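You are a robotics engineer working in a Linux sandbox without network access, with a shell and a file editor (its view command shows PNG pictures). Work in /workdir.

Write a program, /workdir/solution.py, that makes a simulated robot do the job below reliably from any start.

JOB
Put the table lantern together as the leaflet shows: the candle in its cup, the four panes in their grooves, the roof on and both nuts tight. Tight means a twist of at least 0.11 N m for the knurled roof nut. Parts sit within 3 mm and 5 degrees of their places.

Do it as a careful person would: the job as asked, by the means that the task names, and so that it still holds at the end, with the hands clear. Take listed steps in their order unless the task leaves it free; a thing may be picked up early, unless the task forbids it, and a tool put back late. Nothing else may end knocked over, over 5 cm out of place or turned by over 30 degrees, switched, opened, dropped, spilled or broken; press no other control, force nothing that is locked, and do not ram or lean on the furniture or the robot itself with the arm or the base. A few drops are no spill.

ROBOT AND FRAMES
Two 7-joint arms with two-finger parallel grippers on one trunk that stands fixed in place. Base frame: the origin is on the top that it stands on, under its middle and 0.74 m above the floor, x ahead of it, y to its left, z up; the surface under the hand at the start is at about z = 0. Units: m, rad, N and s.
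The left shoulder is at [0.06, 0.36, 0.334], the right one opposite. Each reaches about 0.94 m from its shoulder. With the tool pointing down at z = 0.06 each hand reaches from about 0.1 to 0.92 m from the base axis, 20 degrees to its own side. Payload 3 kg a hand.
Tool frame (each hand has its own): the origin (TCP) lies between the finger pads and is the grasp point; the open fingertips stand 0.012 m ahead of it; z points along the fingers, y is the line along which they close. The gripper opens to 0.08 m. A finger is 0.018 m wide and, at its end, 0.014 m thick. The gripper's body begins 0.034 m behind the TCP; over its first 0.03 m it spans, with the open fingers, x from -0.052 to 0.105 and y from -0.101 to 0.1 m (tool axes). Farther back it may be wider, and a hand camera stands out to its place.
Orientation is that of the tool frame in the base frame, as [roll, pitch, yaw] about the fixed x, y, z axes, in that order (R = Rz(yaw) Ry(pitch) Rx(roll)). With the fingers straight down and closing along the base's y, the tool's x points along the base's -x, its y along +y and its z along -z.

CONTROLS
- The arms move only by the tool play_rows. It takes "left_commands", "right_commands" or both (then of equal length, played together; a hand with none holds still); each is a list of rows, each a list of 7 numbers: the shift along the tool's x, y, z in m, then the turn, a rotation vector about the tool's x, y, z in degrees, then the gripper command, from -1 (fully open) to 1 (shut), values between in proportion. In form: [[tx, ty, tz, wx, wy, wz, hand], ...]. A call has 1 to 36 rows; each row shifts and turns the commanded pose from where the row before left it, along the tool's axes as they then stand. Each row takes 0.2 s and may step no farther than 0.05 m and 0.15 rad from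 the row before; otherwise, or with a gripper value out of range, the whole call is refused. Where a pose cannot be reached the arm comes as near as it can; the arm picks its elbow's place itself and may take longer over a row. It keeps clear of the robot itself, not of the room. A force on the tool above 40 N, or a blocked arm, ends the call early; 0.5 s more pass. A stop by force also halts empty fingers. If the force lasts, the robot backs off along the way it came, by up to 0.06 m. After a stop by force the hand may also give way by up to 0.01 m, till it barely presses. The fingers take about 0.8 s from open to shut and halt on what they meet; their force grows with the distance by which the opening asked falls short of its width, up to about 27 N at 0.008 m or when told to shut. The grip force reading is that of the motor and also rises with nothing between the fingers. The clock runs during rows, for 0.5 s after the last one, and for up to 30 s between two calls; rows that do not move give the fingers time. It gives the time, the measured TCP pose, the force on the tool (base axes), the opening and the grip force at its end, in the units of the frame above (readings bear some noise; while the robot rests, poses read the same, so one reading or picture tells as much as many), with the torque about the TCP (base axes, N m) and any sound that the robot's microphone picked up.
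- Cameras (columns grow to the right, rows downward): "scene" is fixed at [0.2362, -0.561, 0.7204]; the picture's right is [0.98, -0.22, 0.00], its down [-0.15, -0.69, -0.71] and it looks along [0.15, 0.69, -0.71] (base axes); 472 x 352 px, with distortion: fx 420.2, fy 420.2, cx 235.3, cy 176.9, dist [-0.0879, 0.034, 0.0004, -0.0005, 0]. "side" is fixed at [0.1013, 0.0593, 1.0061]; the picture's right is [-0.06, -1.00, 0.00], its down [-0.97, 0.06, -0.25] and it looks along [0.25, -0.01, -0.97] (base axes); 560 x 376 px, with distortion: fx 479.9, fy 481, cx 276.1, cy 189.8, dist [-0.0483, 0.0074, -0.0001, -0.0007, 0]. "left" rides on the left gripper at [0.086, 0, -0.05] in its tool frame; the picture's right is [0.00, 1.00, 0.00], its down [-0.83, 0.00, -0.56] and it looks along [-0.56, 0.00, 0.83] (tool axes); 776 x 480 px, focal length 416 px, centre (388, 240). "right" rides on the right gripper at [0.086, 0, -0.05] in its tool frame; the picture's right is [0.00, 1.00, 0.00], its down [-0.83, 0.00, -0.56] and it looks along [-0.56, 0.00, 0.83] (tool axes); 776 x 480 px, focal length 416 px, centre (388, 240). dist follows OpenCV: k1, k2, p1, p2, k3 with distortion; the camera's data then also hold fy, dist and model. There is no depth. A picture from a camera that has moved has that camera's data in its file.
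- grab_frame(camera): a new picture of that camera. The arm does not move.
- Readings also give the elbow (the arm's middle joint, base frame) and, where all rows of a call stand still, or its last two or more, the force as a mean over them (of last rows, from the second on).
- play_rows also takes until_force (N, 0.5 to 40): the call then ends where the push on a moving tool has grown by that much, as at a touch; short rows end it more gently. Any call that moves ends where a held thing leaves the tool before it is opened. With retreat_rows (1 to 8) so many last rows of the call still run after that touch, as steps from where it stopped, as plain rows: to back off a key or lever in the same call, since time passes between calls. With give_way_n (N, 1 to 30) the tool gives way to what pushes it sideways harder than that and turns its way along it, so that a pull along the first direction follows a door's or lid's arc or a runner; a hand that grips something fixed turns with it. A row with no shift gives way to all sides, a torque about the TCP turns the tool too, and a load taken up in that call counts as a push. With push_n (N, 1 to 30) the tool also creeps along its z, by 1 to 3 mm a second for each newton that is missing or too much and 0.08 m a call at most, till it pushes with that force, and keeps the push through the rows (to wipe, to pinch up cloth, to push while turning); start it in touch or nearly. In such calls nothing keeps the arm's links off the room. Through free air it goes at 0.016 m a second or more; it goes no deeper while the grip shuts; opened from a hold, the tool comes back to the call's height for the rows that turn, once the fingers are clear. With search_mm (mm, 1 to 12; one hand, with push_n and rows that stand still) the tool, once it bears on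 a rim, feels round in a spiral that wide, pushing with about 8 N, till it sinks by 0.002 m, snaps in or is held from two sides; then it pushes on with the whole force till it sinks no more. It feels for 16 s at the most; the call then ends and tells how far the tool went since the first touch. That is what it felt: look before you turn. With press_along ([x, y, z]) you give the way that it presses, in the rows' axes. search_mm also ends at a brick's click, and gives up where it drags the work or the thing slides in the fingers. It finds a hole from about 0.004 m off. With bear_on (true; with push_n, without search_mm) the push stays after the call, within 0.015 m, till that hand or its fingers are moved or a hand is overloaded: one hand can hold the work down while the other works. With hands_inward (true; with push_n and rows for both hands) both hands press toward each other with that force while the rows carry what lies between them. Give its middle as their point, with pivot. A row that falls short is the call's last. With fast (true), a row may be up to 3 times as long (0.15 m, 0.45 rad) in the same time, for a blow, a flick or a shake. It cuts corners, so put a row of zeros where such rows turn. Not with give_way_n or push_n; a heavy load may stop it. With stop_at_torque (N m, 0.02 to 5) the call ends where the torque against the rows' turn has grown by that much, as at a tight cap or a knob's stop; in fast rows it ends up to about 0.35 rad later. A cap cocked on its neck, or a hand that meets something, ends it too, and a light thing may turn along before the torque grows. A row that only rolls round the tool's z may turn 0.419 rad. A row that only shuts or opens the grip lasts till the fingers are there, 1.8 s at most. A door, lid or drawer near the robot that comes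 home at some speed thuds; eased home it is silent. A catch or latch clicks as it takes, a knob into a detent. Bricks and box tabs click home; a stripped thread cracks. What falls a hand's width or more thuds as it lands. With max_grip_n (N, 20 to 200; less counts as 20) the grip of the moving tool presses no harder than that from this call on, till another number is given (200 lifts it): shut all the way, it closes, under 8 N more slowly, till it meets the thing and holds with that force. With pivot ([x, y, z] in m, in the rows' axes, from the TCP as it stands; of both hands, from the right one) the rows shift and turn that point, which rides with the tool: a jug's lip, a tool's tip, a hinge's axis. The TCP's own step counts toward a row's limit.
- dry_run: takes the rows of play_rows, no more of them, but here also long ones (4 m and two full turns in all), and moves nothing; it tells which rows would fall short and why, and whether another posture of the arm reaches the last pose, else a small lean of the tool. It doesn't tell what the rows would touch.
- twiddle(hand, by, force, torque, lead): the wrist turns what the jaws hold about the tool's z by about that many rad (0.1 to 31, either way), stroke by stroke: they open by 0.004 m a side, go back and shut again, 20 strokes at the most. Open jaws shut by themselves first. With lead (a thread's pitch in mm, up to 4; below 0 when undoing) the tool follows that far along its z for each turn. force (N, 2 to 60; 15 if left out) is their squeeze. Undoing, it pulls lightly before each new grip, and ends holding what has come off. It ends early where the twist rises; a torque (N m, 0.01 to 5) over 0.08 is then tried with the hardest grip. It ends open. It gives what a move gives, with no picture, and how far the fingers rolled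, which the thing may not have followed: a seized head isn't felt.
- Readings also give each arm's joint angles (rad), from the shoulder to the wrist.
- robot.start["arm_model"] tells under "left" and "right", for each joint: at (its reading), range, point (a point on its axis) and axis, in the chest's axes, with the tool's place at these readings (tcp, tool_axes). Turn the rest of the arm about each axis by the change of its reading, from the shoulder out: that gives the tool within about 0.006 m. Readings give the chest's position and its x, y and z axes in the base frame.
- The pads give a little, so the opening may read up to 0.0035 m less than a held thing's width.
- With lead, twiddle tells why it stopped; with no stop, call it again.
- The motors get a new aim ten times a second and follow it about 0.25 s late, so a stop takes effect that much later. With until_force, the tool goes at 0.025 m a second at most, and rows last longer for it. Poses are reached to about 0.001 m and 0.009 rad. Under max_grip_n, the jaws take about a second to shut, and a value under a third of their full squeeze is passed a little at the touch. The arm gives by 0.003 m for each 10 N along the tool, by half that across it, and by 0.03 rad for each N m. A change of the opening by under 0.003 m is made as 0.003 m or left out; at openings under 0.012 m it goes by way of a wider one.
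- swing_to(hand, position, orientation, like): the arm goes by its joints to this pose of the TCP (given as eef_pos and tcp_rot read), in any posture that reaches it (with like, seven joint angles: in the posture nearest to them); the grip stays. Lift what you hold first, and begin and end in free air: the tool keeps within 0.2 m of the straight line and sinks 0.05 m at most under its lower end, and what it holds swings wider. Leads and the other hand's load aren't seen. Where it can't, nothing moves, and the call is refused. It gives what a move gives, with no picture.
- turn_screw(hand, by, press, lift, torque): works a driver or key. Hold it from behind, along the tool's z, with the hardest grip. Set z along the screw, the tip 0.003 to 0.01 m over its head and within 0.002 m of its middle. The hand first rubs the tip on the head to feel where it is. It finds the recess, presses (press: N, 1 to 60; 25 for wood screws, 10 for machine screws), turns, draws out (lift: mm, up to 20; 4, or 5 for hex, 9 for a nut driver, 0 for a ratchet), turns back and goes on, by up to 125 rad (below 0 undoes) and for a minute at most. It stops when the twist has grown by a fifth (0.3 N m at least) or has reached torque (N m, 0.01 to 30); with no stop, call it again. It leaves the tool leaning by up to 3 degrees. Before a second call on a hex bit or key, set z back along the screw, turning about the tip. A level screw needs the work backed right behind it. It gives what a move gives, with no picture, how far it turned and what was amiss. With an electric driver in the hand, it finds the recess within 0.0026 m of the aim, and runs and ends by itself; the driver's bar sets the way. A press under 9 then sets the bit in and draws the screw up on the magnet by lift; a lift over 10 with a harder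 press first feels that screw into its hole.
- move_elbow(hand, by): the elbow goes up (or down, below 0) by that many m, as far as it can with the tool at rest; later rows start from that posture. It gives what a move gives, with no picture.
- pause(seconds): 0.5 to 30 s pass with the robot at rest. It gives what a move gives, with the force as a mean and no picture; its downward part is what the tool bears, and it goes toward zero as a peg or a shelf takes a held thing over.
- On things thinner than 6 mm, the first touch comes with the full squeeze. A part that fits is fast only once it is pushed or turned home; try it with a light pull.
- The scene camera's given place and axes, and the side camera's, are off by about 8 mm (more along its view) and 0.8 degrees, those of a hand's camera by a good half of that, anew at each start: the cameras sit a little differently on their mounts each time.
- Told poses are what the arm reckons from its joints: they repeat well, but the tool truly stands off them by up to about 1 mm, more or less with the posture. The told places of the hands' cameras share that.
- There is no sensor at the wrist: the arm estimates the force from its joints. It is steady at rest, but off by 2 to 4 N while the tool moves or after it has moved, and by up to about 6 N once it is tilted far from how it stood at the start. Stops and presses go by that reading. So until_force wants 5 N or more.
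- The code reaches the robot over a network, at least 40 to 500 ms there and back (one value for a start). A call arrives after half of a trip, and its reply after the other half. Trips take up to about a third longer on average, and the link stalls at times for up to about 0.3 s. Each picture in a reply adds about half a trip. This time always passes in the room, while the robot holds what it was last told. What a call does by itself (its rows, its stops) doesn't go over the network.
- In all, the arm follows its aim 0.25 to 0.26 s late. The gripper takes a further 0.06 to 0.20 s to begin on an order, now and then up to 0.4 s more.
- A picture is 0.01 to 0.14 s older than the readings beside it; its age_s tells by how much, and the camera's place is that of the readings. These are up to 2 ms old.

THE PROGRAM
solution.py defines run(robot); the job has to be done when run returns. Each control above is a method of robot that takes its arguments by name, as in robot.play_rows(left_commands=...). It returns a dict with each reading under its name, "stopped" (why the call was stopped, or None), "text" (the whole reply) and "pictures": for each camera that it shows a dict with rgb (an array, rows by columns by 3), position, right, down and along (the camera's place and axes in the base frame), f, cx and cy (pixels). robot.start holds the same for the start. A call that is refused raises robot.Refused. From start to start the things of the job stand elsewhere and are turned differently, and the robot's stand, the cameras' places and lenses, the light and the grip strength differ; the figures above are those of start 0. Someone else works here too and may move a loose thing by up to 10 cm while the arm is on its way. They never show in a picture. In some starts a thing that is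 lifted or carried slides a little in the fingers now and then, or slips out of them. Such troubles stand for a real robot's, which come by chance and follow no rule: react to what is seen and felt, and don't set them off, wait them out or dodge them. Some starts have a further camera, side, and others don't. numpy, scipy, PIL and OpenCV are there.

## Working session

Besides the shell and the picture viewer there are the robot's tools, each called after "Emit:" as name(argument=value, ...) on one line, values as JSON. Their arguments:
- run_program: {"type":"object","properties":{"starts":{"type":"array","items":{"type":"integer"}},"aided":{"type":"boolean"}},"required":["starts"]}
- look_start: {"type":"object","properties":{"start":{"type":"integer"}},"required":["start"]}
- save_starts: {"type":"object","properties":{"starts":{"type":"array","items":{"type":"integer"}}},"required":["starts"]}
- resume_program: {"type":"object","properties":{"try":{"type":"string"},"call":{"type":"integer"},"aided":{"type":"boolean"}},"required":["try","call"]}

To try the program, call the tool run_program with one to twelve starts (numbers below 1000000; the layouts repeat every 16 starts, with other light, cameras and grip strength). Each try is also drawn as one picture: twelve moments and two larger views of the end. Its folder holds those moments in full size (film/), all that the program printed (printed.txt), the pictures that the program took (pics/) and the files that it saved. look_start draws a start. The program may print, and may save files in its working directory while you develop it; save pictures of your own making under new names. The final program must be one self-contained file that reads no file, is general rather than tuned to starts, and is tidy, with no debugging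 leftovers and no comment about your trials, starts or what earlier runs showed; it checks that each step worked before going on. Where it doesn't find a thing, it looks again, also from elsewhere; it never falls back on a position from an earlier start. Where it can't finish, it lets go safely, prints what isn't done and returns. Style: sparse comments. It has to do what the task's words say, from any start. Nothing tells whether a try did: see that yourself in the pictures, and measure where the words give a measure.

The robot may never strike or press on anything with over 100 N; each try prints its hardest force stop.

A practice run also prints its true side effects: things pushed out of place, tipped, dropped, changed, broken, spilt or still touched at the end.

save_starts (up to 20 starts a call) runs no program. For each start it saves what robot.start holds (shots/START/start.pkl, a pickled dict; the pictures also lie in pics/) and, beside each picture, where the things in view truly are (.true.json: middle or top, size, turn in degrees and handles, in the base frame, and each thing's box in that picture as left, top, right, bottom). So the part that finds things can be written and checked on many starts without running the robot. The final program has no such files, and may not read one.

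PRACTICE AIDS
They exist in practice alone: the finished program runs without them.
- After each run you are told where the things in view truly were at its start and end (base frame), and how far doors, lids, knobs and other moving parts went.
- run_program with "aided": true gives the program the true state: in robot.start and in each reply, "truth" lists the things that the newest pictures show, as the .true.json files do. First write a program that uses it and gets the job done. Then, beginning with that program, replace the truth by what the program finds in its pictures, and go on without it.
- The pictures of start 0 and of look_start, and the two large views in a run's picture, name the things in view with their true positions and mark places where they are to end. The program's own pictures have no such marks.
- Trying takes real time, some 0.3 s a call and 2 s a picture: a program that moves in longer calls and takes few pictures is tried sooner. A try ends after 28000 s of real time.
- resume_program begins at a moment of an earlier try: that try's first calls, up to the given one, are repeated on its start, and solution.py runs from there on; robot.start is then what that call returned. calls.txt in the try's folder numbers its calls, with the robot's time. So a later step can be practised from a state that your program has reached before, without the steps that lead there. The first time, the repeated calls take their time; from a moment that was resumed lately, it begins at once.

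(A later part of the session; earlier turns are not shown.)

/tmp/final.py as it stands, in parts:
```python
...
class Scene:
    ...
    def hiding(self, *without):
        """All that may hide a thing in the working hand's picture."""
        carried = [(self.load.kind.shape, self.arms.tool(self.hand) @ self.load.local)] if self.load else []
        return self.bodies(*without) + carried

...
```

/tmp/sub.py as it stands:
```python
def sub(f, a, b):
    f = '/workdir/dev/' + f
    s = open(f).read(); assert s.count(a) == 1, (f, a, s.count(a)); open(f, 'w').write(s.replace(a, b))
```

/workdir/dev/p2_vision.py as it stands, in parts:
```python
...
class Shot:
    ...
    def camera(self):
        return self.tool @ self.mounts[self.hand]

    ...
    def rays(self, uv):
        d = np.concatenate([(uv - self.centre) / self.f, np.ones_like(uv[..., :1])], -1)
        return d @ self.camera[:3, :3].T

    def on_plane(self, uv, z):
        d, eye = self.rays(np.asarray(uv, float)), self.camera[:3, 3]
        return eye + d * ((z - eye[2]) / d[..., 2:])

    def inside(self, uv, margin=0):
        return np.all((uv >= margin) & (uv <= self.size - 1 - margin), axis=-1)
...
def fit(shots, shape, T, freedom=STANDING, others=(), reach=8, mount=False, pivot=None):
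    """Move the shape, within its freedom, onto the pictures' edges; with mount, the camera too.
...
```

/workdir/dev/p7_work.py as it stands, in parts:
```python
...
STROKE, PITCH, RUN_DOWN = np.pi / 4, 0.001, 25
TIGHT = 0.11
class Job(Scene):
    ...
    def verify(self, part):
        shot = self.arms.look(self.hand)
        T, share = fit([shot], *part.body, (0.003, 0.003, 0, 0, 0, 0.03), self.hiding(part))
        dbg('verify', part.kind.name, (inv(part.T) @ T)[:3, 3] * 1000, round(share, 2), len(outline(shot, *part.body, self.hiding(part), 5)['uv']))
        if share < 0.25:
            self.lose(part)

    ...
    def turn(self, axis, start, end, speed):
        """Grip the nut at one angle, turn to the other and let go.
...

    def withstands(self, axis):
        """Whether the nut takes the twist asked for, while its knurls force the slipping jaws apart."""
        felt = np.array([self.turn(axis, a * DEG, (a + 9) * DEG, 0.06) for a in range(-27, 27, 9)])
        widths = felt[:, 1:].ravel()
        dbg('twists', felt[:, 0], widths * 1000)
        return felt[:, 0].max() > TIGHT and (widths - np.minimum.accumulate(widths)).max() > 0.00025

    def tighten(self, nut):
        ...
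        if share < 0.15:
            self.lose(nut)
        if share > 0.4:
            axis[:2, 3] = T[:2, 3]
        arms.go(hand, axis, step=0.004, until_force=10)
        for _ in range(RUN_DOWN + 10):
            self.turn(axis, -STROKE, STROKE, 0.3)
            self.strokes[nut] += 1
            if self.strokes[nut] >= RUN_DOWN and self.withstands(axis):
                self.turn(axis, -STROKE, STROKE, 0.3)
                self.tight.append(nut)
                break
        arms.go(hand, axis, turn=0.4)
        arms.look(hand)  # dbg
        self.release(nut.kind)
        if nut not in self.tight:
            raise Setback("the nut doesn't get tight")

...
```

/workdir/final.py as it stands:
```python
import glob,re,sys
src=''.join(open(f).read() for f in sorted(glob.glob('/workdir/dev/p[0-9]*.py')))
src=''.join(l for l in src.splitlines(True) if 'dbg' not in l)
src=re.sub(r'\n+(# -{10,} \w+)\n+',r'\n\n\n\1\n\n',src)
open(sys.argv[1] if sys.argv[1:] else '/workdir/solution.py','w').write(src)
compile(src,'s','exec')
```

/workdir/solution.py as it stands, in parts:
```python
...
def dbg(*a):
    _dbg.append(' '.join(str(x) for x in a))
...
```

```bash
cd /workdir && python3 final.py && wc solution.py && awk 'length>120' solution.py | wc -l && grep -nE "dbg|open\(|truth|pickle|TODO" solution.py; python3 - <<'E'
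import ast,re,collections
src=open('/workdir/solution.py').read()
t=ast.parse(src)
names=collections.Counter(re.findall(r'\w+',src))
for n in ast.walk(t):
    if isinstance(n,(ast.FunctionDef,ast.ClassDef)) and names[n.name]<2: print('unused def',n.name)
    if isinstance(n,ast.Name) and isinstance(n.ctx,ast.Store) and names[n.id]<2: print('unused name',n.id)
    if isinstance(n,ast.Attribute) and isinstance(n.ctx,ast.Store) and len(re.findall(r'\.'+n.attr+r'\b',src))<2: print('unused attr',n.attr)
    if isinstance(n,ast.FunctionDef):
        st={x.id for x in ast.walk(n) if isinstance(x,ast.Name) and isinstance(x.ctx,ast.Store)}|{a.arg for a in n.args.args}
        ld={x.id for x in ast.walk(n) if isinstance(x,ast.Name) and isinstance(x.ctx,ast.Load)}
        if st-ld-{'_','self'}: print(n.name,st-ld)
E
grep -n "#" solution.py | grep -v -- "-----"
```

```text
 1473  8483 66910 solution.py
0
unused def run
unused def on_plane
verify {'T'}
75:# Per material: the mix of balanced red, green and blue that is high on it, the level that
76:# this mix exceeds there, and the least step at its border.
573:        # The top face is lighter than the near one over its whole width.
751:        # Up and down, the arm passes folded and turned inward, clear of what stands behind the table.
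765:            # Close to the other arm only straight rows are taken, and they may end a little short.
779:        # A camera's first picture is an overview, which the table fills for the most part.
819:    # Columns along the fingers, in the tool frame: middle, half widths, front end.
879:# Per kind its seats in the frame, and per seat the ways in which the part may face.
887:# How far each part travels from its first possible touch to its seat.
1063:# Shifts and turns that are tried in turn where a part catches.
1125:            # What can't go straight to its seat can be set down and taken anew, except a pane.
1311:        # A nut that was taken lying is let go at a tilt, which keeps the camera off the table.
```

```bash
cd /workdir/dev && python3 - <<'E'
from sub import sub
sub('p2_vision.py','''    def on_plane(self, uv, z):
        d, eye = self.rays(np.asarray(uv, float)), self.camera[:3, 3]
        return eye + d * ((z - eye[2]) / d[..., 2:])

''','')
sub('p7_work.py','''        T, share = fit([shot], *part.body, (0.003, 0.003, 0, 0, 0, 0.03), self.hiding(part))
        dbg('verify', part.kind.name, (inv(part.T) @ T)[:3, 3] * 1000, round''','''        share = fit([shot], *part.body, (0.003, 0.003, 0, 0, 0, 0.03), self.hiding(part))[1]
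        dbg('verify', part.kind.name, round''')
sub('p7_work.py','''    def withstands(self, axis):
        """Whether the nut takes the twist asked for, while its knurls force the slipping jaws apart."""''','''    def withstood(self, axis):
        """The twist that the nut takes while its knurls force the slipping jaws apart; 0 if it turns along."""''')
sub('p7_work.py','''        return felt[:, 0].max() > TIGHT and (widths - np.minimum.accumulate(widths)).max() > 0.00025''','''        return felt[:, 0].max() if (widths - np.minimum.accumulate(widths)).max() > 0.00025 else 0''')
sub('p7_work.py','''            if self.strokes[nut] >= RUN_DOWN and self.withstands(axis):
                self.turn(axis, -STROKE, STROKE, 0.3)
                self.tight.append(nut)
''','''            torque = self.withstood(axis) if self.strokes[nut] >= RUN_DOWN else 0
            if torque > TIGHT:
                self.turn(axis, -STROKE, STROKE, 0.3)
                self.tight.append(nut)
                print(f"the nut withstands {torque:.2f} N m")
''')
E
cd .. && python3 final.py && awk 'length>120' solution.py | wc -l; for r in runs/048_*; do python3 dev/sum.py $r | grep -o "tw[0-9]*([^)]*)" | tr '\n' ' '; done
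```

```text
0
tw25(0.18,0.8) tw26(0.13,0.8) tw25(0.17,0.5) tw26(0.17,0.5) tw25(0.20,0.6) tw26(0.19,0.3) tw25(0.27,0.4) tw26(0.25,0.4) tw25(0.39,0.6) tw26(0.39,0.6) tw25(0.39,0.3) tw26(0.33,0.6) tw25(0.15,0.6) tw26(0.18,0.6) tw25(0.27,0.7) tw26(0.29,0.7) tw25(0.22,0.8) tw25(0.16,0.7) tw26(0.22,0.7) tw25(0.24,0.6) tw26(0.27,0.3) tw25(0.33,0.6) tw26(0.37,0.7) 
```

Emit:
run_program(starts=[200,201,202,203,204,205,206,207,208,209,210,211])

```text
start 200: the program ran to its end; ended at 901 s after 545 calls; force stops 0; side effects: none; picture: runs/051_start200/film.png
truly, at the start (base frame, m): candle cup middle [0.393, 0.065, 0.013], turned 112.0 degrees; lantern candle middle [0.383, 0.187, 0.039], turned 58.0 degrees; amber pane middle [0.205, -0.307, 0.065], turned -106.0 degrees; amber pane middle [0.243, -0.318, 0.065], turned -106.0 degrees; amber pane middle [0.282, -0.329, 0.065], turned -106.0 degrees; amber pane middle [0.324, -0.341, 0.065], turned -106.0 degrees; lantern roof middle [0.259, 0.128, 0.029], turned -83.0 degrees; knurled roof nut middle [0.099, 0.107, 0.007], turned -94.0 degrees; knurled roof nut middle [0.238, 0.319, 0.007], turned -159.0 degrees; leaflet middle [0.656, -0.01, 0.133], turned -98.0 degrees; pane rack middle [0.264, -0.324, 0.013], turned -106.0 degrees; lantern frame middle [0.336, -0.098, 0.076], turned -85.0 degrees; ashtray middle [0.68, 0.435, 0.018], turned -85.0 degrees
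truly, at the end (base frame, m): candle cup middle [0.336, -0.098, 0.031], turned 62.0 degrees; lantern candle middle [0.336, -0.097, 0.061], turned -171.0 degrees; amber pane middle [0.388, -0.092, 0.078], turned -85.0 degrees; amber pane middle [0.331, -0.046, 0.078], turned -175.0 degrees; amber pane middle [0.342, -0.15, 0.078], turned 5.0 degrees; amber pane middle [0.285, -0.102, 0.078], turned -85.0 degrees; lantern roof middle [0.336, -0.097, 0.167], turned -85.0 degrees; knurled roof nut middle [0.395, -0.146, 0.148], turned 91.0 degrees; knurled roof nut middle [0.278, -0.049, 0.148], turned -19.0 degrees
the roof rests otherwise than expected
the nut withstands 0.24 N m
the nut withstands 0.23 N m
The lantern is assembled.

start 201: the program ran to its end; ended at 1102 s after 604 calls; force stops 0; side effects: none; picture: runs/051_start201/film.png
truly, at the start (base frame, m): candle cup middle [0.488, 0.061, 0.013], turned 53.0 degrees; lantern candle middle [0.216, -0.005, 0.039], turned 106.0 degrees; amber pane middle [0.217, -0.204, 0.065], turned -119.0 degrees; amber pane middle [0.252, -0.223, 0.065], turned -119.0 degrees; amber pane middle [0.287, -0.242, 0.065], turned -119.0 degrees; amber pane middle [0.325, -0.264, 0.065], turned -119.0 degrees; lantern roof middle [0.388, 0.283, 0.029], turned -1.0 degrees; knurled roof nut middle [0.193, 0.133, 0.007], turned -38.0 degrees; knurled roof nut middle [0.237, 0.336, 0.007], turned -27.0 degrees; leaflet middle [0.663, 0.133, 0.133], turned -78.0 degrees; ashtray middle [0.669, 0.554, 0.018], turned -83.0 degrees; lantern frame middle [0.341, 0.012, 0.076], turned -83.0 degrees; pane rack middle [0.271, -0.234, 0.013], turned -119.0 degrees
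truly, at the end (base frame, m): candle cup middle [0.341, 0.011, 0.031], turned -147.0 degrees; lantern candle middle [0.342, 0.011, 0.061], turned -167.0 degrees; amber pane middle [0.335, 0.063, 0.078], turned 7.0 degrees; amber pane middle [0.393, 0.018, 0.078], turned -83.0 degrees; amber pane middle [0.348, -0.04, 0.078], turned 7.0 degrees; amber pane middle [0.29, 0.006, 0.078], turned -83.0 degrees; lantern roof middle [0.341, 0.011, 0.167], turned -84.0 degrees; knurled roof nut middle [0.281, 0.059, 0.148], turned -69.0 degrees; knurled roof nut middle [0.401, -0.036, 0.148], turned 25.0 degrees
the roof rests otherwise than expected
the left arm stopped: stopped (left hand): the held thing left the tool; the commanded pose is now the measured one
the nut withstands 0.26 N m
the right arm stopped: stopped in row 5 (right hand): the held thing left the tool; the commanded pose is now the measured one
the nut rests otherwise than expected
the nut withstands 0.24 N m
The lantern is assembled.

start 202: the program ran to its end; ended at 892 s after 547 calls; force stops 0; side effects: none; picture: runs/051_start202/film.png
truly, at the start (base frame, m): candle cup middle [0.109, 0.015, 0.013], turned -33.0 degrees; lantern candle middle [0.144, -0.227, 0.039], turned 35.0 degrees; amber pane middle [0.235, -0.297, 0.065], turned -109.0 degrees; amber pane middle [0.273, -0.31, 0.065], turned -109.0 degrees; amber pane middle [0.31, -0.323, 0.065], turned -109.0 degrees; amber pane middle [0.351, -0.337, 0.065], turned -109.0 degrees; lantern roof middle [0.273, 0.13, 0.029], turned -88.0 degrees; knurled roof nut middle [0.366, -0.035, 0.007], turned -56.0 degrees; knurled roof nut middle [0.17, -0.062, 0.007], turned -162.0 degrees; leaflet middle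 [0.562, -0.054, 0.133], turned -103.0 degrees; lantern frame middle [0.264, -0.128, 0.076], turned -88.0 degrees; pane rack middle [0.293, -0.317, 0.013], turned -109.0 degrees
truly, at the end (base frame, m): candle cup middle [0.264, -0.128, 0.031], turned 18.0 degrees; lantern candle middle [0.264, -0.127, 0.061], turned 36.0 degrees; amber pane middle [0.263, -0.076, 0.078], turned -178.0 degrees; amber pane middle [0.316, -0.126, 0.078], turned -88.0 degrees; amber pane middle [0.213, -0.13, 0.078], turned -88.0 degrees; amber pane middle [0.266, -0.18, 0.078], turned 2.0 degrees; lantern roof middle [0.264, -0.128, 0.167], turned 92.0 degrees; knurled roof nut middle [0.209, -0.075, 0.148], turned -12.0 degrees; knurled roof nut middle [0.32, -0.18, 0.148], turned 28.0 degrees
the roof rests otherwise than expected
the nut withstands 0.30 N m
the nut withstands 0.32 N m
The lantern is assembled.

start 203: the program ran to its end; ended at 919 s after 561 calls; force stops 0; side effects: none; picture: runs/051_start203/film.png
truly, at the start (base frame, m): candle cup middle [0.454, -0.128, 0.013], turned -65.0 degrees; lantern candle middle [0.382, 0.01, 0.039], turned -87.0 degrees; amber pane middle [0.359, -0.377, 0.065], turned -34.0 degrees; amber pane middle [0.381, -0.343, 0.065], turned -34.0 degrees; amber pane middle [0.404, -0.31, 0.065], turned -34.0 degrees; amber pane middle [0.428, -0.274, 0.065], turned -34.0 degrees; lantern roof middle [0.211, 0.228, 0.029], turned -168.0 degrees; knurled roof nut middle [-0.006, 0.078, 0.007], turned -55.0 degrees; knurled roof nut middle [0.162, 0.055, 0.007], turned -36.0 degrees; leaflet middle [0.589, 0.055, 0.133], turned -55.0 degrees; lantern frame middle [0.298, -0.105, 0.076], turned -50.0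 degrees; pane rack middle [0.393, -0.325, 0.013], turned -34.0 degrees
truly, at the end (base frame, m): candle cup middle [0.299, -0.105, 0.031], turned -50.0 degrees; lantern candle middle [0.298, -0.105, 0.061], turned 13.0 degrees; amber pane middle [0.333, -0.145, 0.078], turned 40.0 degrees; amber pane middle [0.26, -0.139, 0.078], turned 130.0 degrees; amber pane middle [0.265, -0.065, 0.078], turned -140.0 degrees; amber pane middle [0.339, -0.072, 0.078], turned 130.0 degrees; lantern roof middle [0.299, -0.104, 0.167], turned 130.0 degrees; knurled roof nut middle [0.223, -0.099, 0.148], turned -2.0 degrees; knurled roof nut middle [0.375, -0.112, 0.148], turned -104.0 degrees
the roof isn't under the hand
the roof rests otherwise than expected
the nut withstands 0.29 N m
the nut withstands 0.35 N m
The lantern is assembled.

start 204: the program ran to its end; ended at 1066 s after 634 calls; force stops 0; side effects: none; picture: runs/051_start204/film.png
truly, at the start (base frame, m): candle cup middle [0.429, -0.13, 0.013], turned 59.0 degrees; lantern candle middle [0.214, 0.087, 0.039], turned -134.0 degrees; amber pane middle [0.208, -0.271, 0.065], turned -89.0 degrees; amber pane middle [0.248, -0.27, 0.065], turned -89.0 degrees; amber pane middle [0.288, -0.269, 0.065], turned -89.0 degrees; amber pane middle [0.331, -0.268, 0.065], turned -89.0 degrees; lantern roof middle [0.353, 0.176, 0.029], turned 90.0 degrees; knurled roof nut middle [0.243, 0.255, 0.007], turned -53.0 degrees; knurled roof nut middle [0.057, 0.123, 0.007], turned 112.0 degrees; leaflet middle [0.617, 0.01, 0.133], turned -80.0 degrees; reserved sign middle [0.713, -0.532, 0.025], turned -85.0 degrees; lantern frame middle [0.278, -0.07, 0.076], turned -85.0 degrees
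truly, at the end (base frame, m): candle cup middle [0.279, -0.07, 0.031], turned 29.0 degrees; lantern candle middle [0.279, -0.07, 0.061], turned 155.0 degrees; amber pane middle [0.33, -0.066, 0.078], turned -85.0 degrees; amber pane middle [0.274, -0.018, 0.078], turned -175.0 degrees; amber pane middle [0.283, -0.122, 0.078], turned 5.0 degrees; amber pane middle [0.226, -0.075, 0.078], turned -85.0 degrees; lantern roof middle [0.278, -0.071, 0.167], turned -85.0 degrees; knurled roof nut middle [0.22, -0.021, 0.148], turned 173.0 degrees; knurled roof nut middle [0.337, -0.119, 0.148], turned 20.0 degrees
the nut withstands 0.27 N m
the left arm doesn't reach the nut this way
the left arm doesn't reach the nut this way
the nut withstands 0.30 N m
The lantern is assembled.

start 205: the program ran to its end; ended at 934 s after 559 calls; force stops 0; side effects: none; picture: runs/051_start205/film.png
truly, at the start (base frame, m): candle cup middle [0.453, -0.126, 0.013], turned 147.0 degrees; lantern candle middle [0.216, 0.086, 0.039], turned -126.0 degrees; amber pane middle [0.164, -0.24, 0.065], turned -99.0 degrees; amber pane middle [0.204, -0.246, 0.065], turned -99.0 degrees; amber pane middle [0.244, -0.253, 0.065], turned -99.0 degrees; amber pane middle [0.287, -0.259, 0.065], turned -99.0 degrees; lantern roof middle [0.393, 0.204, 0.029], turned 111.0 degrees; knurled roof nut middle [0.247, 0.248, 0.007], turned 155.0 degrees; knurled roof nut middle [0.432, -0.03, 0.007], turned -164.0 degrees; leaflet middle [0.668, -0.119, 0.133], turned -81.0 degrees; pane rack middle [0.226, -0.25, 0.013], turned -99.0 degrees; reserved sign middle [0.712, -0.565, 0.025], turned -91.0 degrees; ashtray middle [0.732, 0.435, 0.018], turned -91.0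 degrees
truly, at the end (base frame, m): candle cup middle [0.332, -0.057, 0.031], turned 101.0 degrees; lantern candle middle [0.332, -0.058, 0.061], turned 62.0 degrees; amber pane middle [0.333, -0.005, 0.078], turned 179.0 degrees; amber pane middle [0.384, -0.059, 0.078], turned -91.0 degrees; amber pane middle [0.28, -0.056, 0.078], turned -92.0 degrees; amber pane middle [0.331, -0.11, 0.078], turned -1.0 degrees; lantern roof middle [0.332, -0.058, 0.167], turned 89.0 degrees; knurled roof nut middle [0.28, -0.002, 0.148], turned -66.0 degrees; knurled roof nut middle [0.385, -0.113, 0.148], turned 148.0 degrees
the roof rests otherwise than expected
the right arm stopped: stopped in row 4 (right hand): the held thing left the tool; the commanded pose is now the measured one
the nut withstands 0.17 N m
the nut withstands 0.35 N m
The lantern is assembled.

start 206: the program ran to its end; ended at 974 s after 555 calls; force stops 0; side effects: none; picture: runs/051_start206/film.png
truly, at the start (base frame, m): candle cup middle [0.468, -0.023, 0.013], turned 36.0 degrees; lantern candle middle [0.453, 0.101, 0.039], turned -173.0 degrees; amber pane middle [0.342, -0.242, 0.065], turned -81.0 degrees; amber pane middle [0.381, -0.236, 0.065], turned -81.0 degrees; amber pane middle [0.421, -0.23, 0.065], turned -81.0 degrees; amber pane middle [0.464, -0.224, 0.065], turned -81.0 degrees; lantern roof middle [0.339, 0.362, 0.029], turned 102.0 degrees; knurled roof nut middle [0.272, 0.131, 0.007], turned 9.0 degrees; knurled roof nut middle [0.262, 0.18, 0.007], turned -77.0 degrees; leaflet middle [0.656, 0.094, 0.133], turned -95.0 degrees; pane rack middle [0.403, -0.233, 0.013], turned -81.0 degrees; lantern frame middle [0.31, -0.012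, 0.076], turned -90.0 degrees; ashtray middle [0.695, 0.491, 0.018], turned -90.0 degrees
truly, at the end (base frame, m): candle cup middle [0.309, -0.013, 0.031], turned 100.0 degrees; lantern candle middle [0.309, -0.013, 0.061], turned -47.0 degrees; amber pane middle [0.31, -0.064, 0.078], turned 1.0 degrees; amber pane middle [0.309, 0.04, 0.078], turned 1.0 degrees; amber pane middle [0.362, -0.012, 0.078], turned -89.0 degrees; amber pane middle [0.258, -0.013, 0.078], turned -89.0 degrees; lantern roof middle [0.309, -0.013, 0.167], turned 90.0 degrees; knurled roof nut middle [0.364, -0.066, 0.148], turned -107.0 degrees; knurled roof nut middle [0.255, 0.041, 0.148], turned 14.0 degrees
the cup isn't under the hand
the cup rests otherwise than expected
the roof rests otherwise than expected
the nut withstands 0.27 N m
the nut withstands 0.18 N m
The lantern is assembled.

start 207: the program ran to its end; ended at 1187 s after 602 calls; force stops 0; side effects: none; picture: runs/051_start207/film.png
truly, at the start (base frame, m): candle cup middle [0.352, 0.427, 0.013], turned -123.0 degrees; lantern candle middle [0.33, 0.109, 0.039], turned -82.0 degrees; amber pane middle [0.29, -0.266, 0.065], turned -76.0 degrees; amber pane middle [0.329, -0.257, 0.065], turned -76.0 degrees; amber pane middle [0.368, -0.247, 0.065], turned -76.0 degrees; amber pane middle [0.41, -0.236, 0.065], turned -76.0 degrees; lantern roof middle [0.115, 0.159, 0.029], turned 39.0 degrees; knurled roof nut middle [0.253, 0.331, 0.007], turned 150.0 degrees; knurled roof nut middle [0.33, 0.225, 0.007], turned 29.0 degrees; leaflet middle [0.618, -0.054, 0.133], turned -96.0 degrees; pane rack middle [0.35, -0.251, 0.013], turned -76.0 degrees; lantern frame middle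 [0.31, -0.024, 0.076], turned -84.0 degrees; ashtray middle [0.641, 0.516, 0.018], turned -84.0 degrees; reserved sign middle [0.754, -0.477, 0.025], turned -84.0 degrees
truly, at the end (base frame, m): candle cup middle [0.309, -0.024, 0.031], turned -66.0 degrees; lantern candle middle [0.31, -0.024, 0.061], turned 35.0 degrees; amber pane middle [0.361, -0.018, 0.078], turned -84.0 degrees; amber pane middle [0.304, 0.027, 0.078], turned -174.0 degrees; amber pane middle [0.316, -0.076, 0.078], turned 6.0 degrees; amber pane middle [0.258, -0.03, 0.078], turned -84.0 degrees; lantern roof middle [0.31, -0.024, 0.167], turned -84.0 degrees; knurled roof nut middle [0.369, -0.072, 0.148], turned -161.0 degrees; knurled roof nut middle [0.25, 0.023, 0.148], turned 40.0 degrees
the right arm stopped: stopped in row 4 (right hand): the held thing left the tool; the commanded pose is now the measured one
the right arm stopped: stopped in row 6 (right hand): the held thing left the tool; the commanded pose is now the measured one
the nut withstands 0.25 N m
the nut isn't under the hand
the nut rests otherwise than expected
the right arm stopped: stopped (right hand): the held thing left the tool; the commanded pose is now the measured one
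the nut rests otherwise than expected
the nut withstands 0.42 N m
The lantern is assembled.

start 208: the program ran to its end; ended at 933 s after 541 calls; force stops 0; side effects: none; picture: runs/051_start208/film.png
truly, at the start (base frame, m): candle cup middle [0.334, 0.145, 0.013], turned -138.0 degrees; lantern candle middle [0.454, 0.104, 0.039], turned 139.0 degrees; amber pane middle [0.341, -0.192, 0.065], turned -88.0 degrees; amber pane middle [0.38, -0.19, 0.065], turned -88.0 degrees; amber pane middle [0.42, -0.188, 0.065], turned -88.0 degrees; amber pane middle [0.464, -0.186, 0.065], turned -88.0 degrees; lantern roof middle [0.329, 0.342, 0.029], turned -148.0 degrees; knurled roof nut middle [0.212, 0.108, 0.007], turned -120.0 degrees; knurled roof nut middle [0.351, 0.067, 0.007], turned 14.0 degrees; leaflet middle [0.631, 0.049, 0.133], turned -84.0 degrees; pane rack middle [0.402, -0.189, 0.013], turned -88.0 degrees; lantern frame middle [0.345, -0.032, 0.076], turned -85.0 degrees
truly, at the end (base frame, m): candle cup middle [0.345, -0.033, 0.031], turned 32.0 degrees; lantern candle middle [0.345, -0.033, 0.061], turned 44.0 degrees; amber pane middle [0.35, -0.085, 0.078], turned 5.0 degrees; amber pane middle [0.34, 0.019, 0.078], turned 5.0 degrees; amber pane middle [0.397, -0.028, 0.078], turned -85.0 degrees; amber pane middle [0.293, -0.038, 0.078], turned -85.0 degrees; lantern roof middle [0.345, -0.033, 0.167], turned 95.0 degrees; knurled roof nut middle [0.286, 0.016, 0.148], turned -145.0 degrees; knurled roof nut middle [0.404, -0.081, 0.148], turned -134.0 degrees
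the nut withstands 0.24 N m
the nut withstands 0.25 N m
The lantern is assembled.

start 209: the program ran to its end; ended at 889 s after 552 calls; force stops 0; side effects: none; picture: runs/051_start209/film.png
truly, at the start (base frame, m): candle cup middle [0.298, 0.099, 0.013], turned 33.0 degrees; lantern candle middle [0.09, -0.139, 0.039], turned 46.0 degrees; amber pane middle [0.242, -0.338, 0.065], turned -104.0 degrees; amber pane middle [0.281, -0.348, 0.065], turned -104.0 degrees; amber pane middle [0.32, -0.358, 0.065], turned -104.0 degrees; amber pane middle [0.362, -0.369, 0.065], turned -104.0 degrees; lantern roof middle [0.118, 0.176, 0.029], turned 113.0 degrees; knurled roof nut middle [0.41, 0.243, 0.007], turned -173.0 degrees; knurled roof nut middle [0.226, -0.229, 0.007], turned -59.0 degrees; leaflet middle [0.648, -0.131, 0.133], turned -69.0 degrees; pane rack middle [0.302, -0.353, 0.013], turned -104.0 degrees; lantern frame middle [0.335, -0.163, 0.076], turned -86.0 degrees
truly, at the end (base frame, m): candle cup middle [0.335, -0.162, 0.031], turned -43.0 degrees; lantern candle middle [0.335, -0.162, 0.061], turned -10.0 degrees; amber pane middle [0.34, -0.214, 0.078], turned 4.0 degrees; amber pane middle [0.331, -0.111, 0.078], turned -176.0 degrees; amber pane middle [0.283, -0.167, 0.078], turned -86.0 degrees; amber pane middle [0.387, -0.159, 0.078], turned -86.0 degrees; lantern roof middle [0.335, -0.162, 0.167], turned 94.0 degrees; knurled roof nut middle [0.393, -0.213, 0.148], turned 107.0 degrees; knurled roof nut middle [0.278, -0.113, 0.148], turned -126.0 degrees
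the roof rests otherwise than expected
the nut withstands 0.28 N m
the nut withstands 0.29 N m
The lantern is assembled.

start 210: the program ran to its end; ended at 943 s after 557 calls; force stops 0; side effects: none; picture: runs/051_start210/film.png
truly, at the start (base frame, m): candle cup middle [0.388, -0.184, 0.013], turned 62.0 degrees; lantern candle middle [0.215, 0.141, 0.039], turned 120.0 degrees; amber pane middle [0.203, -0.315, 0.065], turned -105.0 degrees; amber pane middle [0.242, -0.326, 0.065], turned -105.0 degrees; amber pane middle [0.281, -0.337, 0.065], turned -105.0 degrees; amber pane middle [0.323, -0.348, 0.065], turned -105.0 degrees; lantern roof middle [0.392, 0.211, 0.029], turned -129.0 degrees; knurled roof nut middle [0.14, 0.009, 0.007], turned -73.0 degrees; knurled roof nut middle [0.088, -0.016, 0.007], turned -19.0 degrees; leaflet middle [0.633, -0.094, 0.133], turned -88.0 degrees; lantern frame middle [0.308, -0.074, 0.076], turned -85.0 degrees; pane rack middle [0.263, -0.332, 0.013], turned -105.0 degrees
truly, at the end (base frame, m): candle cup middle [0.308, -0.074, 0.031], turned -78.0 degrees; lantern candle middle [0.308, -0.074, 0.061], turned -26.0 degrees; amber pane middle [0.312, -0.125, 0.078], turned 4.0 degrees; amber pane middle [0.304, -0.022, 0.078], turned -176.0 degrees; amber pane middle [0.36, -0.069, 0.078], turned -86.0 degrees; amber pane middle [0.256, -0.078, 0.078], turned -86.0 degrees; lantern roof middle [0.308, -0.074, 0.167], turned -86.0 degrees; knurled roof nut middle [0.25, -0.024, 0.148], turned 56.0 degrees; knurled roof nut middle [0.366, -0.123, 0.148], turned -20.0 degrees
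the roof isn't under the hand
the roof rests otherwise than expected
the nut withstands 0.25 N m
the nut withstands 0.30 N m
The lantern is assembled.

start 211: the program ran to its end; ended at 1035 s after 568 calls; force stops 0; side effects: none; picture: runs/051_start211/film.png
truly, at the start (base frame, m): candle cup middle [0.126, -0.213, 0.013], turned -58.0 degrees; lantern candle middle [0.486, -0.224, 0.039], turned 113.0 degrees; amber pane middle [0.314, -0.348, 0.065], turned -104.0 degrees; amber pane middle [0.353, -0.358, 0.065], turned -104.0 degrees; amber pane middle [0.392, -0.367, 0.065], turned -104.0 degrees; amber pane middle [0.434, -0.377, 0.065], turned -104.0 degrees; lantern roof middle [0.333, 0.009, 0.029], turned 24.0 degrees; knurled roof nut middle [0.22, 0.086, 0.007], turned -132.0 degrees; knurled roof nut middle [0.382, 0.206, 0.007], turned -171.0 degrees; leaflet middle [0.664, -0.195, 0.133], turned -99.0 degrees; pane rack middle [0.374, -0.363, 0.013], turned -104.0 degrees; lantern frame middle [0.306, -0.175, 0.076], turned -96.0 degrees; reserved sign middle [0.643, -0.712, 0.025], turned -96.0 degrees
truly, at the end (base frame, m): candle cup middle [0.306, -0.176, 0.031], turned -155.0 degrees; lantern candle middle [0.305, -0.176, 0.061], turned -103.0 degrees; amber pane middle [0.3, -0.227, 0.078], turned -6.0 degrees; amber pane middle [0.254, -0.171, 0.078], turned -96.0 degrees; amber pane middle [0.311, -0.124, 0.078], turned -6.0 degrees; amber pane middle [0.357, -0.181, 0.078], turned -96.0 degrees; lantern roof middle [0.305, -0.176, 0.167], turned -96.0 degrees; knurled roof nut middle [0.354, -0.235, 0.148], turned 90.0 degrees; knurled roof nut middle [0.257, -0.116, 0.148], turned -168.0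 degrees
the cup isn't under the hand
the cup rests otherwise than expected
the nut withstands 0.40 N m
the nut withstands 0.20 N m
The lantern is assembled.
```

```bash
cd /workdir && python3 final.py /tmp/final.py && cmp /tmp/final.py solution.py && echo same; ls runs/051_start207 runs/051_start207/film; ls runs/051_start207/pics | wc -l; ls runs/051_start207/pics | tail -4; cat dev/l34.py; for s in 201 205 207; do echo "== $s"; grep -n -i "left the tool" runs/051_start$s/calls.txt | cut -c1-200; done; head -5 runs/051_start207/calls.txt | cut -c1-200
```

```text
same
runs/051_start207:
calls.txt
film
film.png
pics
printed.txt
solution.py

runs/051_start207/film:
00_0s.png
01_37s.png
02_90s.png
03_130s.png
04_186s.png
05_260s.png
06_402s.png
07_565s.png
08_737s.png
09_865s.png
10_1015s.png
11_1187s.png
182
522_right.json
522_right.png
525_right.json
525_right.png
from lib import *
ims=[]
for run in sys.argv[1:]:
    L=pickle.load(open(run+'/log.pkl','rb'))
    last={}
    for i,d in enumerate(L):
        for t in d['truth'] or []:
            if t['name'].endswith('candle') and t['centre'][2]>0.055: last['candle']=t.get('tilt')
    print(run,last,[(t['name'][-3:],t.get('tilt')) for t in L[-1]['truth'] if t['name'].endswith('nut')], [(t['name'][-3:],t.get('tilt')) for t in L[-3]['truth'] if t['name'].endswith('nut')])
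    prev=None
    for i,name,l in lines(run):
        if prev and l.startswith('track candle'):
            sh=shot_of(L[i]); t=[t for t in L[i]['truth'] if t['name'].endswith('candle')][0]
            uv=sh.project(np.array(t['centre'])); im=cv2.getRectSubPix(picture(sh),(160,160),(float(uv[0]),float(uv[1])))
            ims.append(cv2.resize(im,None,fx=2.4,fy=2.4,interpolation=cv2.INTER_CUBIC)); print(prev.strip())
        prev=l if l.startswith('wick') else None
montage(ims,4)
== 201
== 205
== 207
1 1.1 s play_rows
2 3.0 s swing_to
3 5.5 s swing_to
4 7.5 s play_rows
5 9.3 s swing_to
```

```bash
cd /workdir && for s in 200 201 202 203 204 205 206 207 208 209 210 211; do cmp runs/051_start$s/solution.py solution.py; done; python3 - <<'E'
import numpy as np, cv2, glob
# true frame pose at the start (205: taken from the same layout's panes) and true end middles from the run's reply, in mm
D={200:((336,-98,-85),[(336,-98),(336,-97),(336,-97)],[(388,-92),(331,-46),(342,-150),(285,-102)],[(395,-146),(278,-49)]),
201:((341,12,-83),[(341,11),(342,11),(341,11)],[(335,63),(393,18),(348,-40),(290,6)],[(281,59),(401,-36)]),
202:((264,-128,-88),[(264,-128),(264,-127),(264,-128)],[(263,-76),(316,-126),(213,-130),(266,-180)],[(209,-75),(320,-180)]),
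203:((298,-105,-50),[(299,-105),(298,-105),(299,-104)],[(333,-145),(260,-139),(265,-65),(339,-72)],[(223,-99),(375,-112)]),
204:((278,-70,-85),[(279,-70),(279,-70),(278,-71)],[(330,-66),(274,-18),(283,-122),(226,-75)],[(220,-21),(337,-119)]),
205:((332,-57.5,-91),[(332,-57),(332,-58),(332,-58)],[(333,-5),(384,-59),(280,-56),(331,-110)],[(280,-2),(385,-113)]),
206:((310,-12,-90),[(309,-13),(309,-13),(309,-13)],[(310,-64),(309,40),(362,-12),(258,-13)],[(364,-66),(255,41)]),
207:((310,-24,-84),[(309,-24),(310,-24),(310,-24)],[(361,-18),(304,27),(316,-76),(258,-30)],[(369,-72),(250,23)]),
208:((345,-32,-85),[(345,-33),(345,-33),(345,-33)],[(350,-85),(340,19),(397,-28),(293,-38)],[(286,16),(404,-81)]),
209:((335,-163,-86),[(335,-162),(335,-162),(335,-162)],[(340,-214),(331,-111),(283,-167),(387,-159)],[(393,-213),(278,-113)]),
210:((308,-74,-85),[(308,-74),(308,-74),(308,-74)],[(312,-125),(304,-22),(360,-69),(256,-78)],[(250,-24),(366,-123)]),
211:((306,-175,-96),[(306,-176),(305,-176),(305,-176)],[(300,-227),(254,-171),(311,-124),(357,-181)],[(354,-235),(257,-116)])}
for s,(f,mid,panes,nuts) in D.items():
    loc=lambda P:(np.array(P)@[1,1j]-complex(*f[:2]))*np.exp(-1j*np.radians(f[2]))
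    e=lambda P,S:np.abs(loc(P)[:,None]-np.array(S)).min(1).max().round(1)
    print(s,e(mid,[0]),e(panes,[52*1j**k for k in range(4)]),e(nuts,[54.2*(1+1j)*1j**k for k in range(4)]))
ims=[]
for s in D:
    im=cv2.imread(sorted(glob.glob(f'runs/051_start{s}/film/*.png'))[-1]); im=cv2.resize(im,(440,328))
    cv2.putText(im,str(s),(6,22),0,0.7,(0,255,255),2); ims.append(im)
cv2.imwrite('my/ends051.png',np.vstack([np.hstack(ims[i:i+4]) for i in (0,4,8)]))
E
for s in 201 205 207; do echo == $s; grep -vE "s (play_rows|swing_to|grab_frame|dry_run)$" runs/051_start$s/calls.txt | head -8 | cut -c1-160; done; cat runs/051_start207/pics/525_right.json | tr -d ' \n' | cut -c1-400
```

```text
200 1.0 1.5 1.3
201 1.4 0.8 0.9
202 1.0 1.0 1.3
203 1.4 1.9 1.5
204 1.0 0.6 0.8
205 0.5 0.6 1.3
206 1.4 1.0 1.4
207 1.0 0.9 1.3
208 1.0 1.5 1.3
209 1.0 1.6 0.9
210 0.0 1.0 1.0
211 1.4 1.5 1.0
== 201
== 205
== 207
{"position":[0.437,-0.1254,0.2338],"right":[-0.6226,-0.7826,-0.0003],"down":[-0.6484,0.5156,0.5601],"along":[-0.4382,0.3489,-0.8285],"f":415.7,"cx":388.0,"cy":240.0,"age_s":0.028}
```

View /workdir/my/ends051.png

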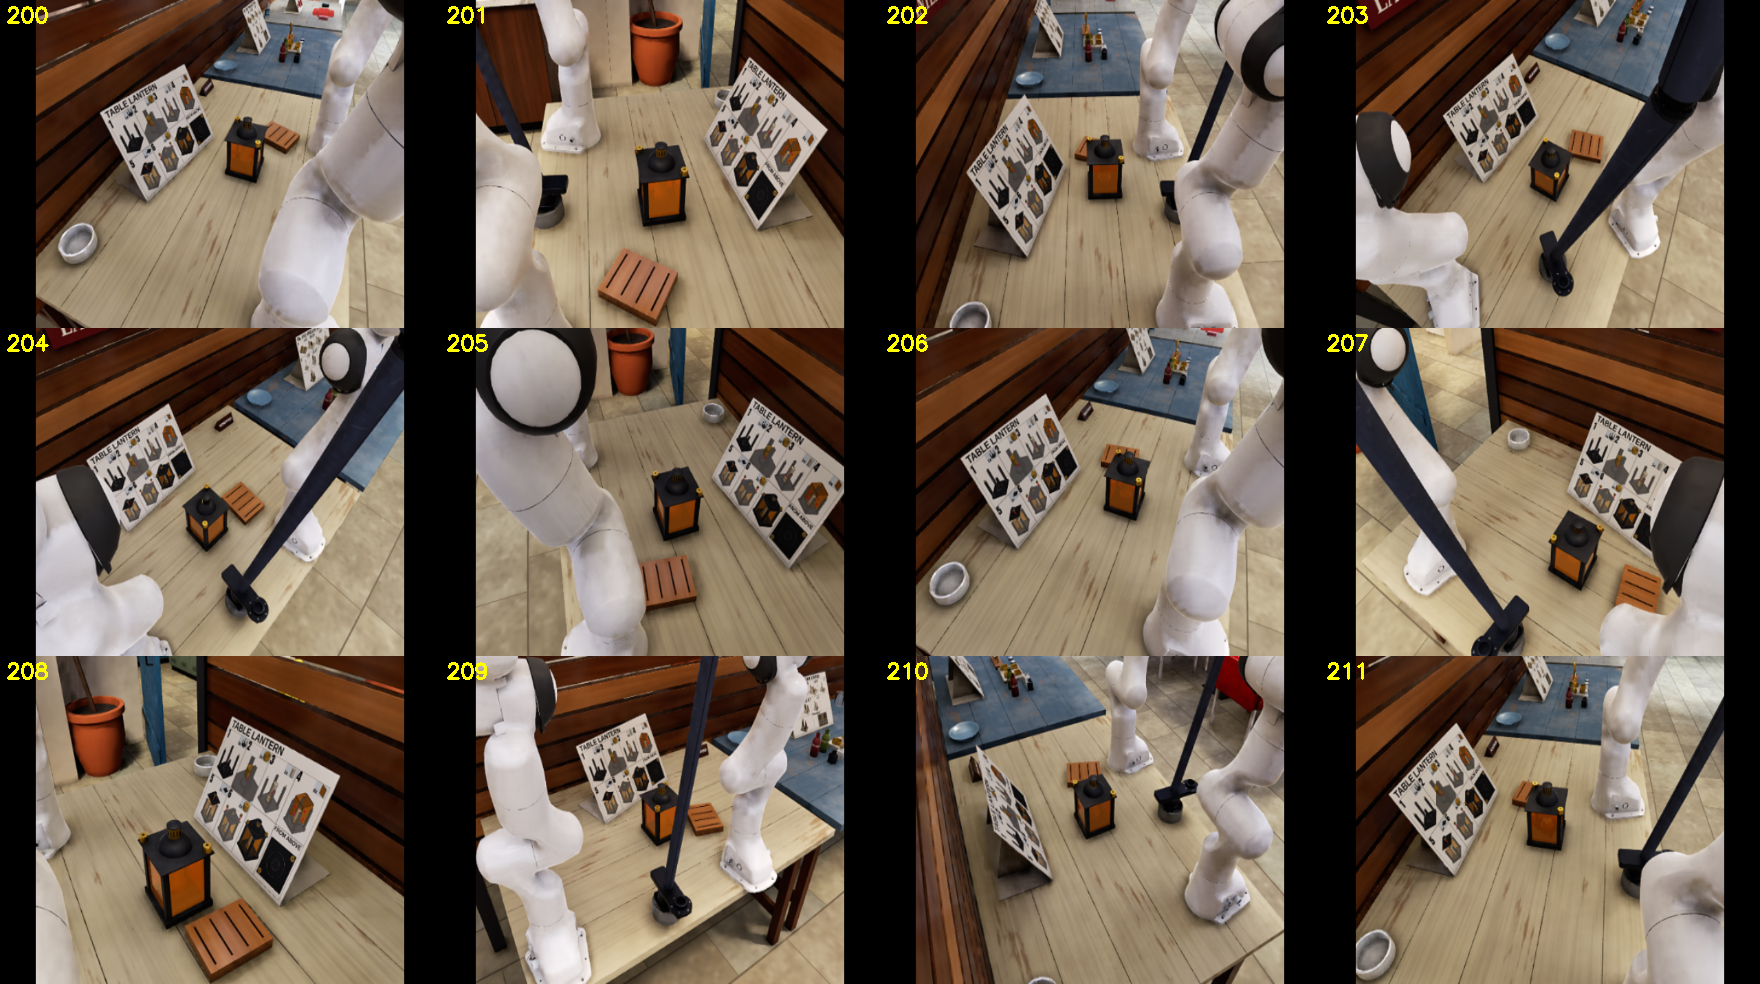

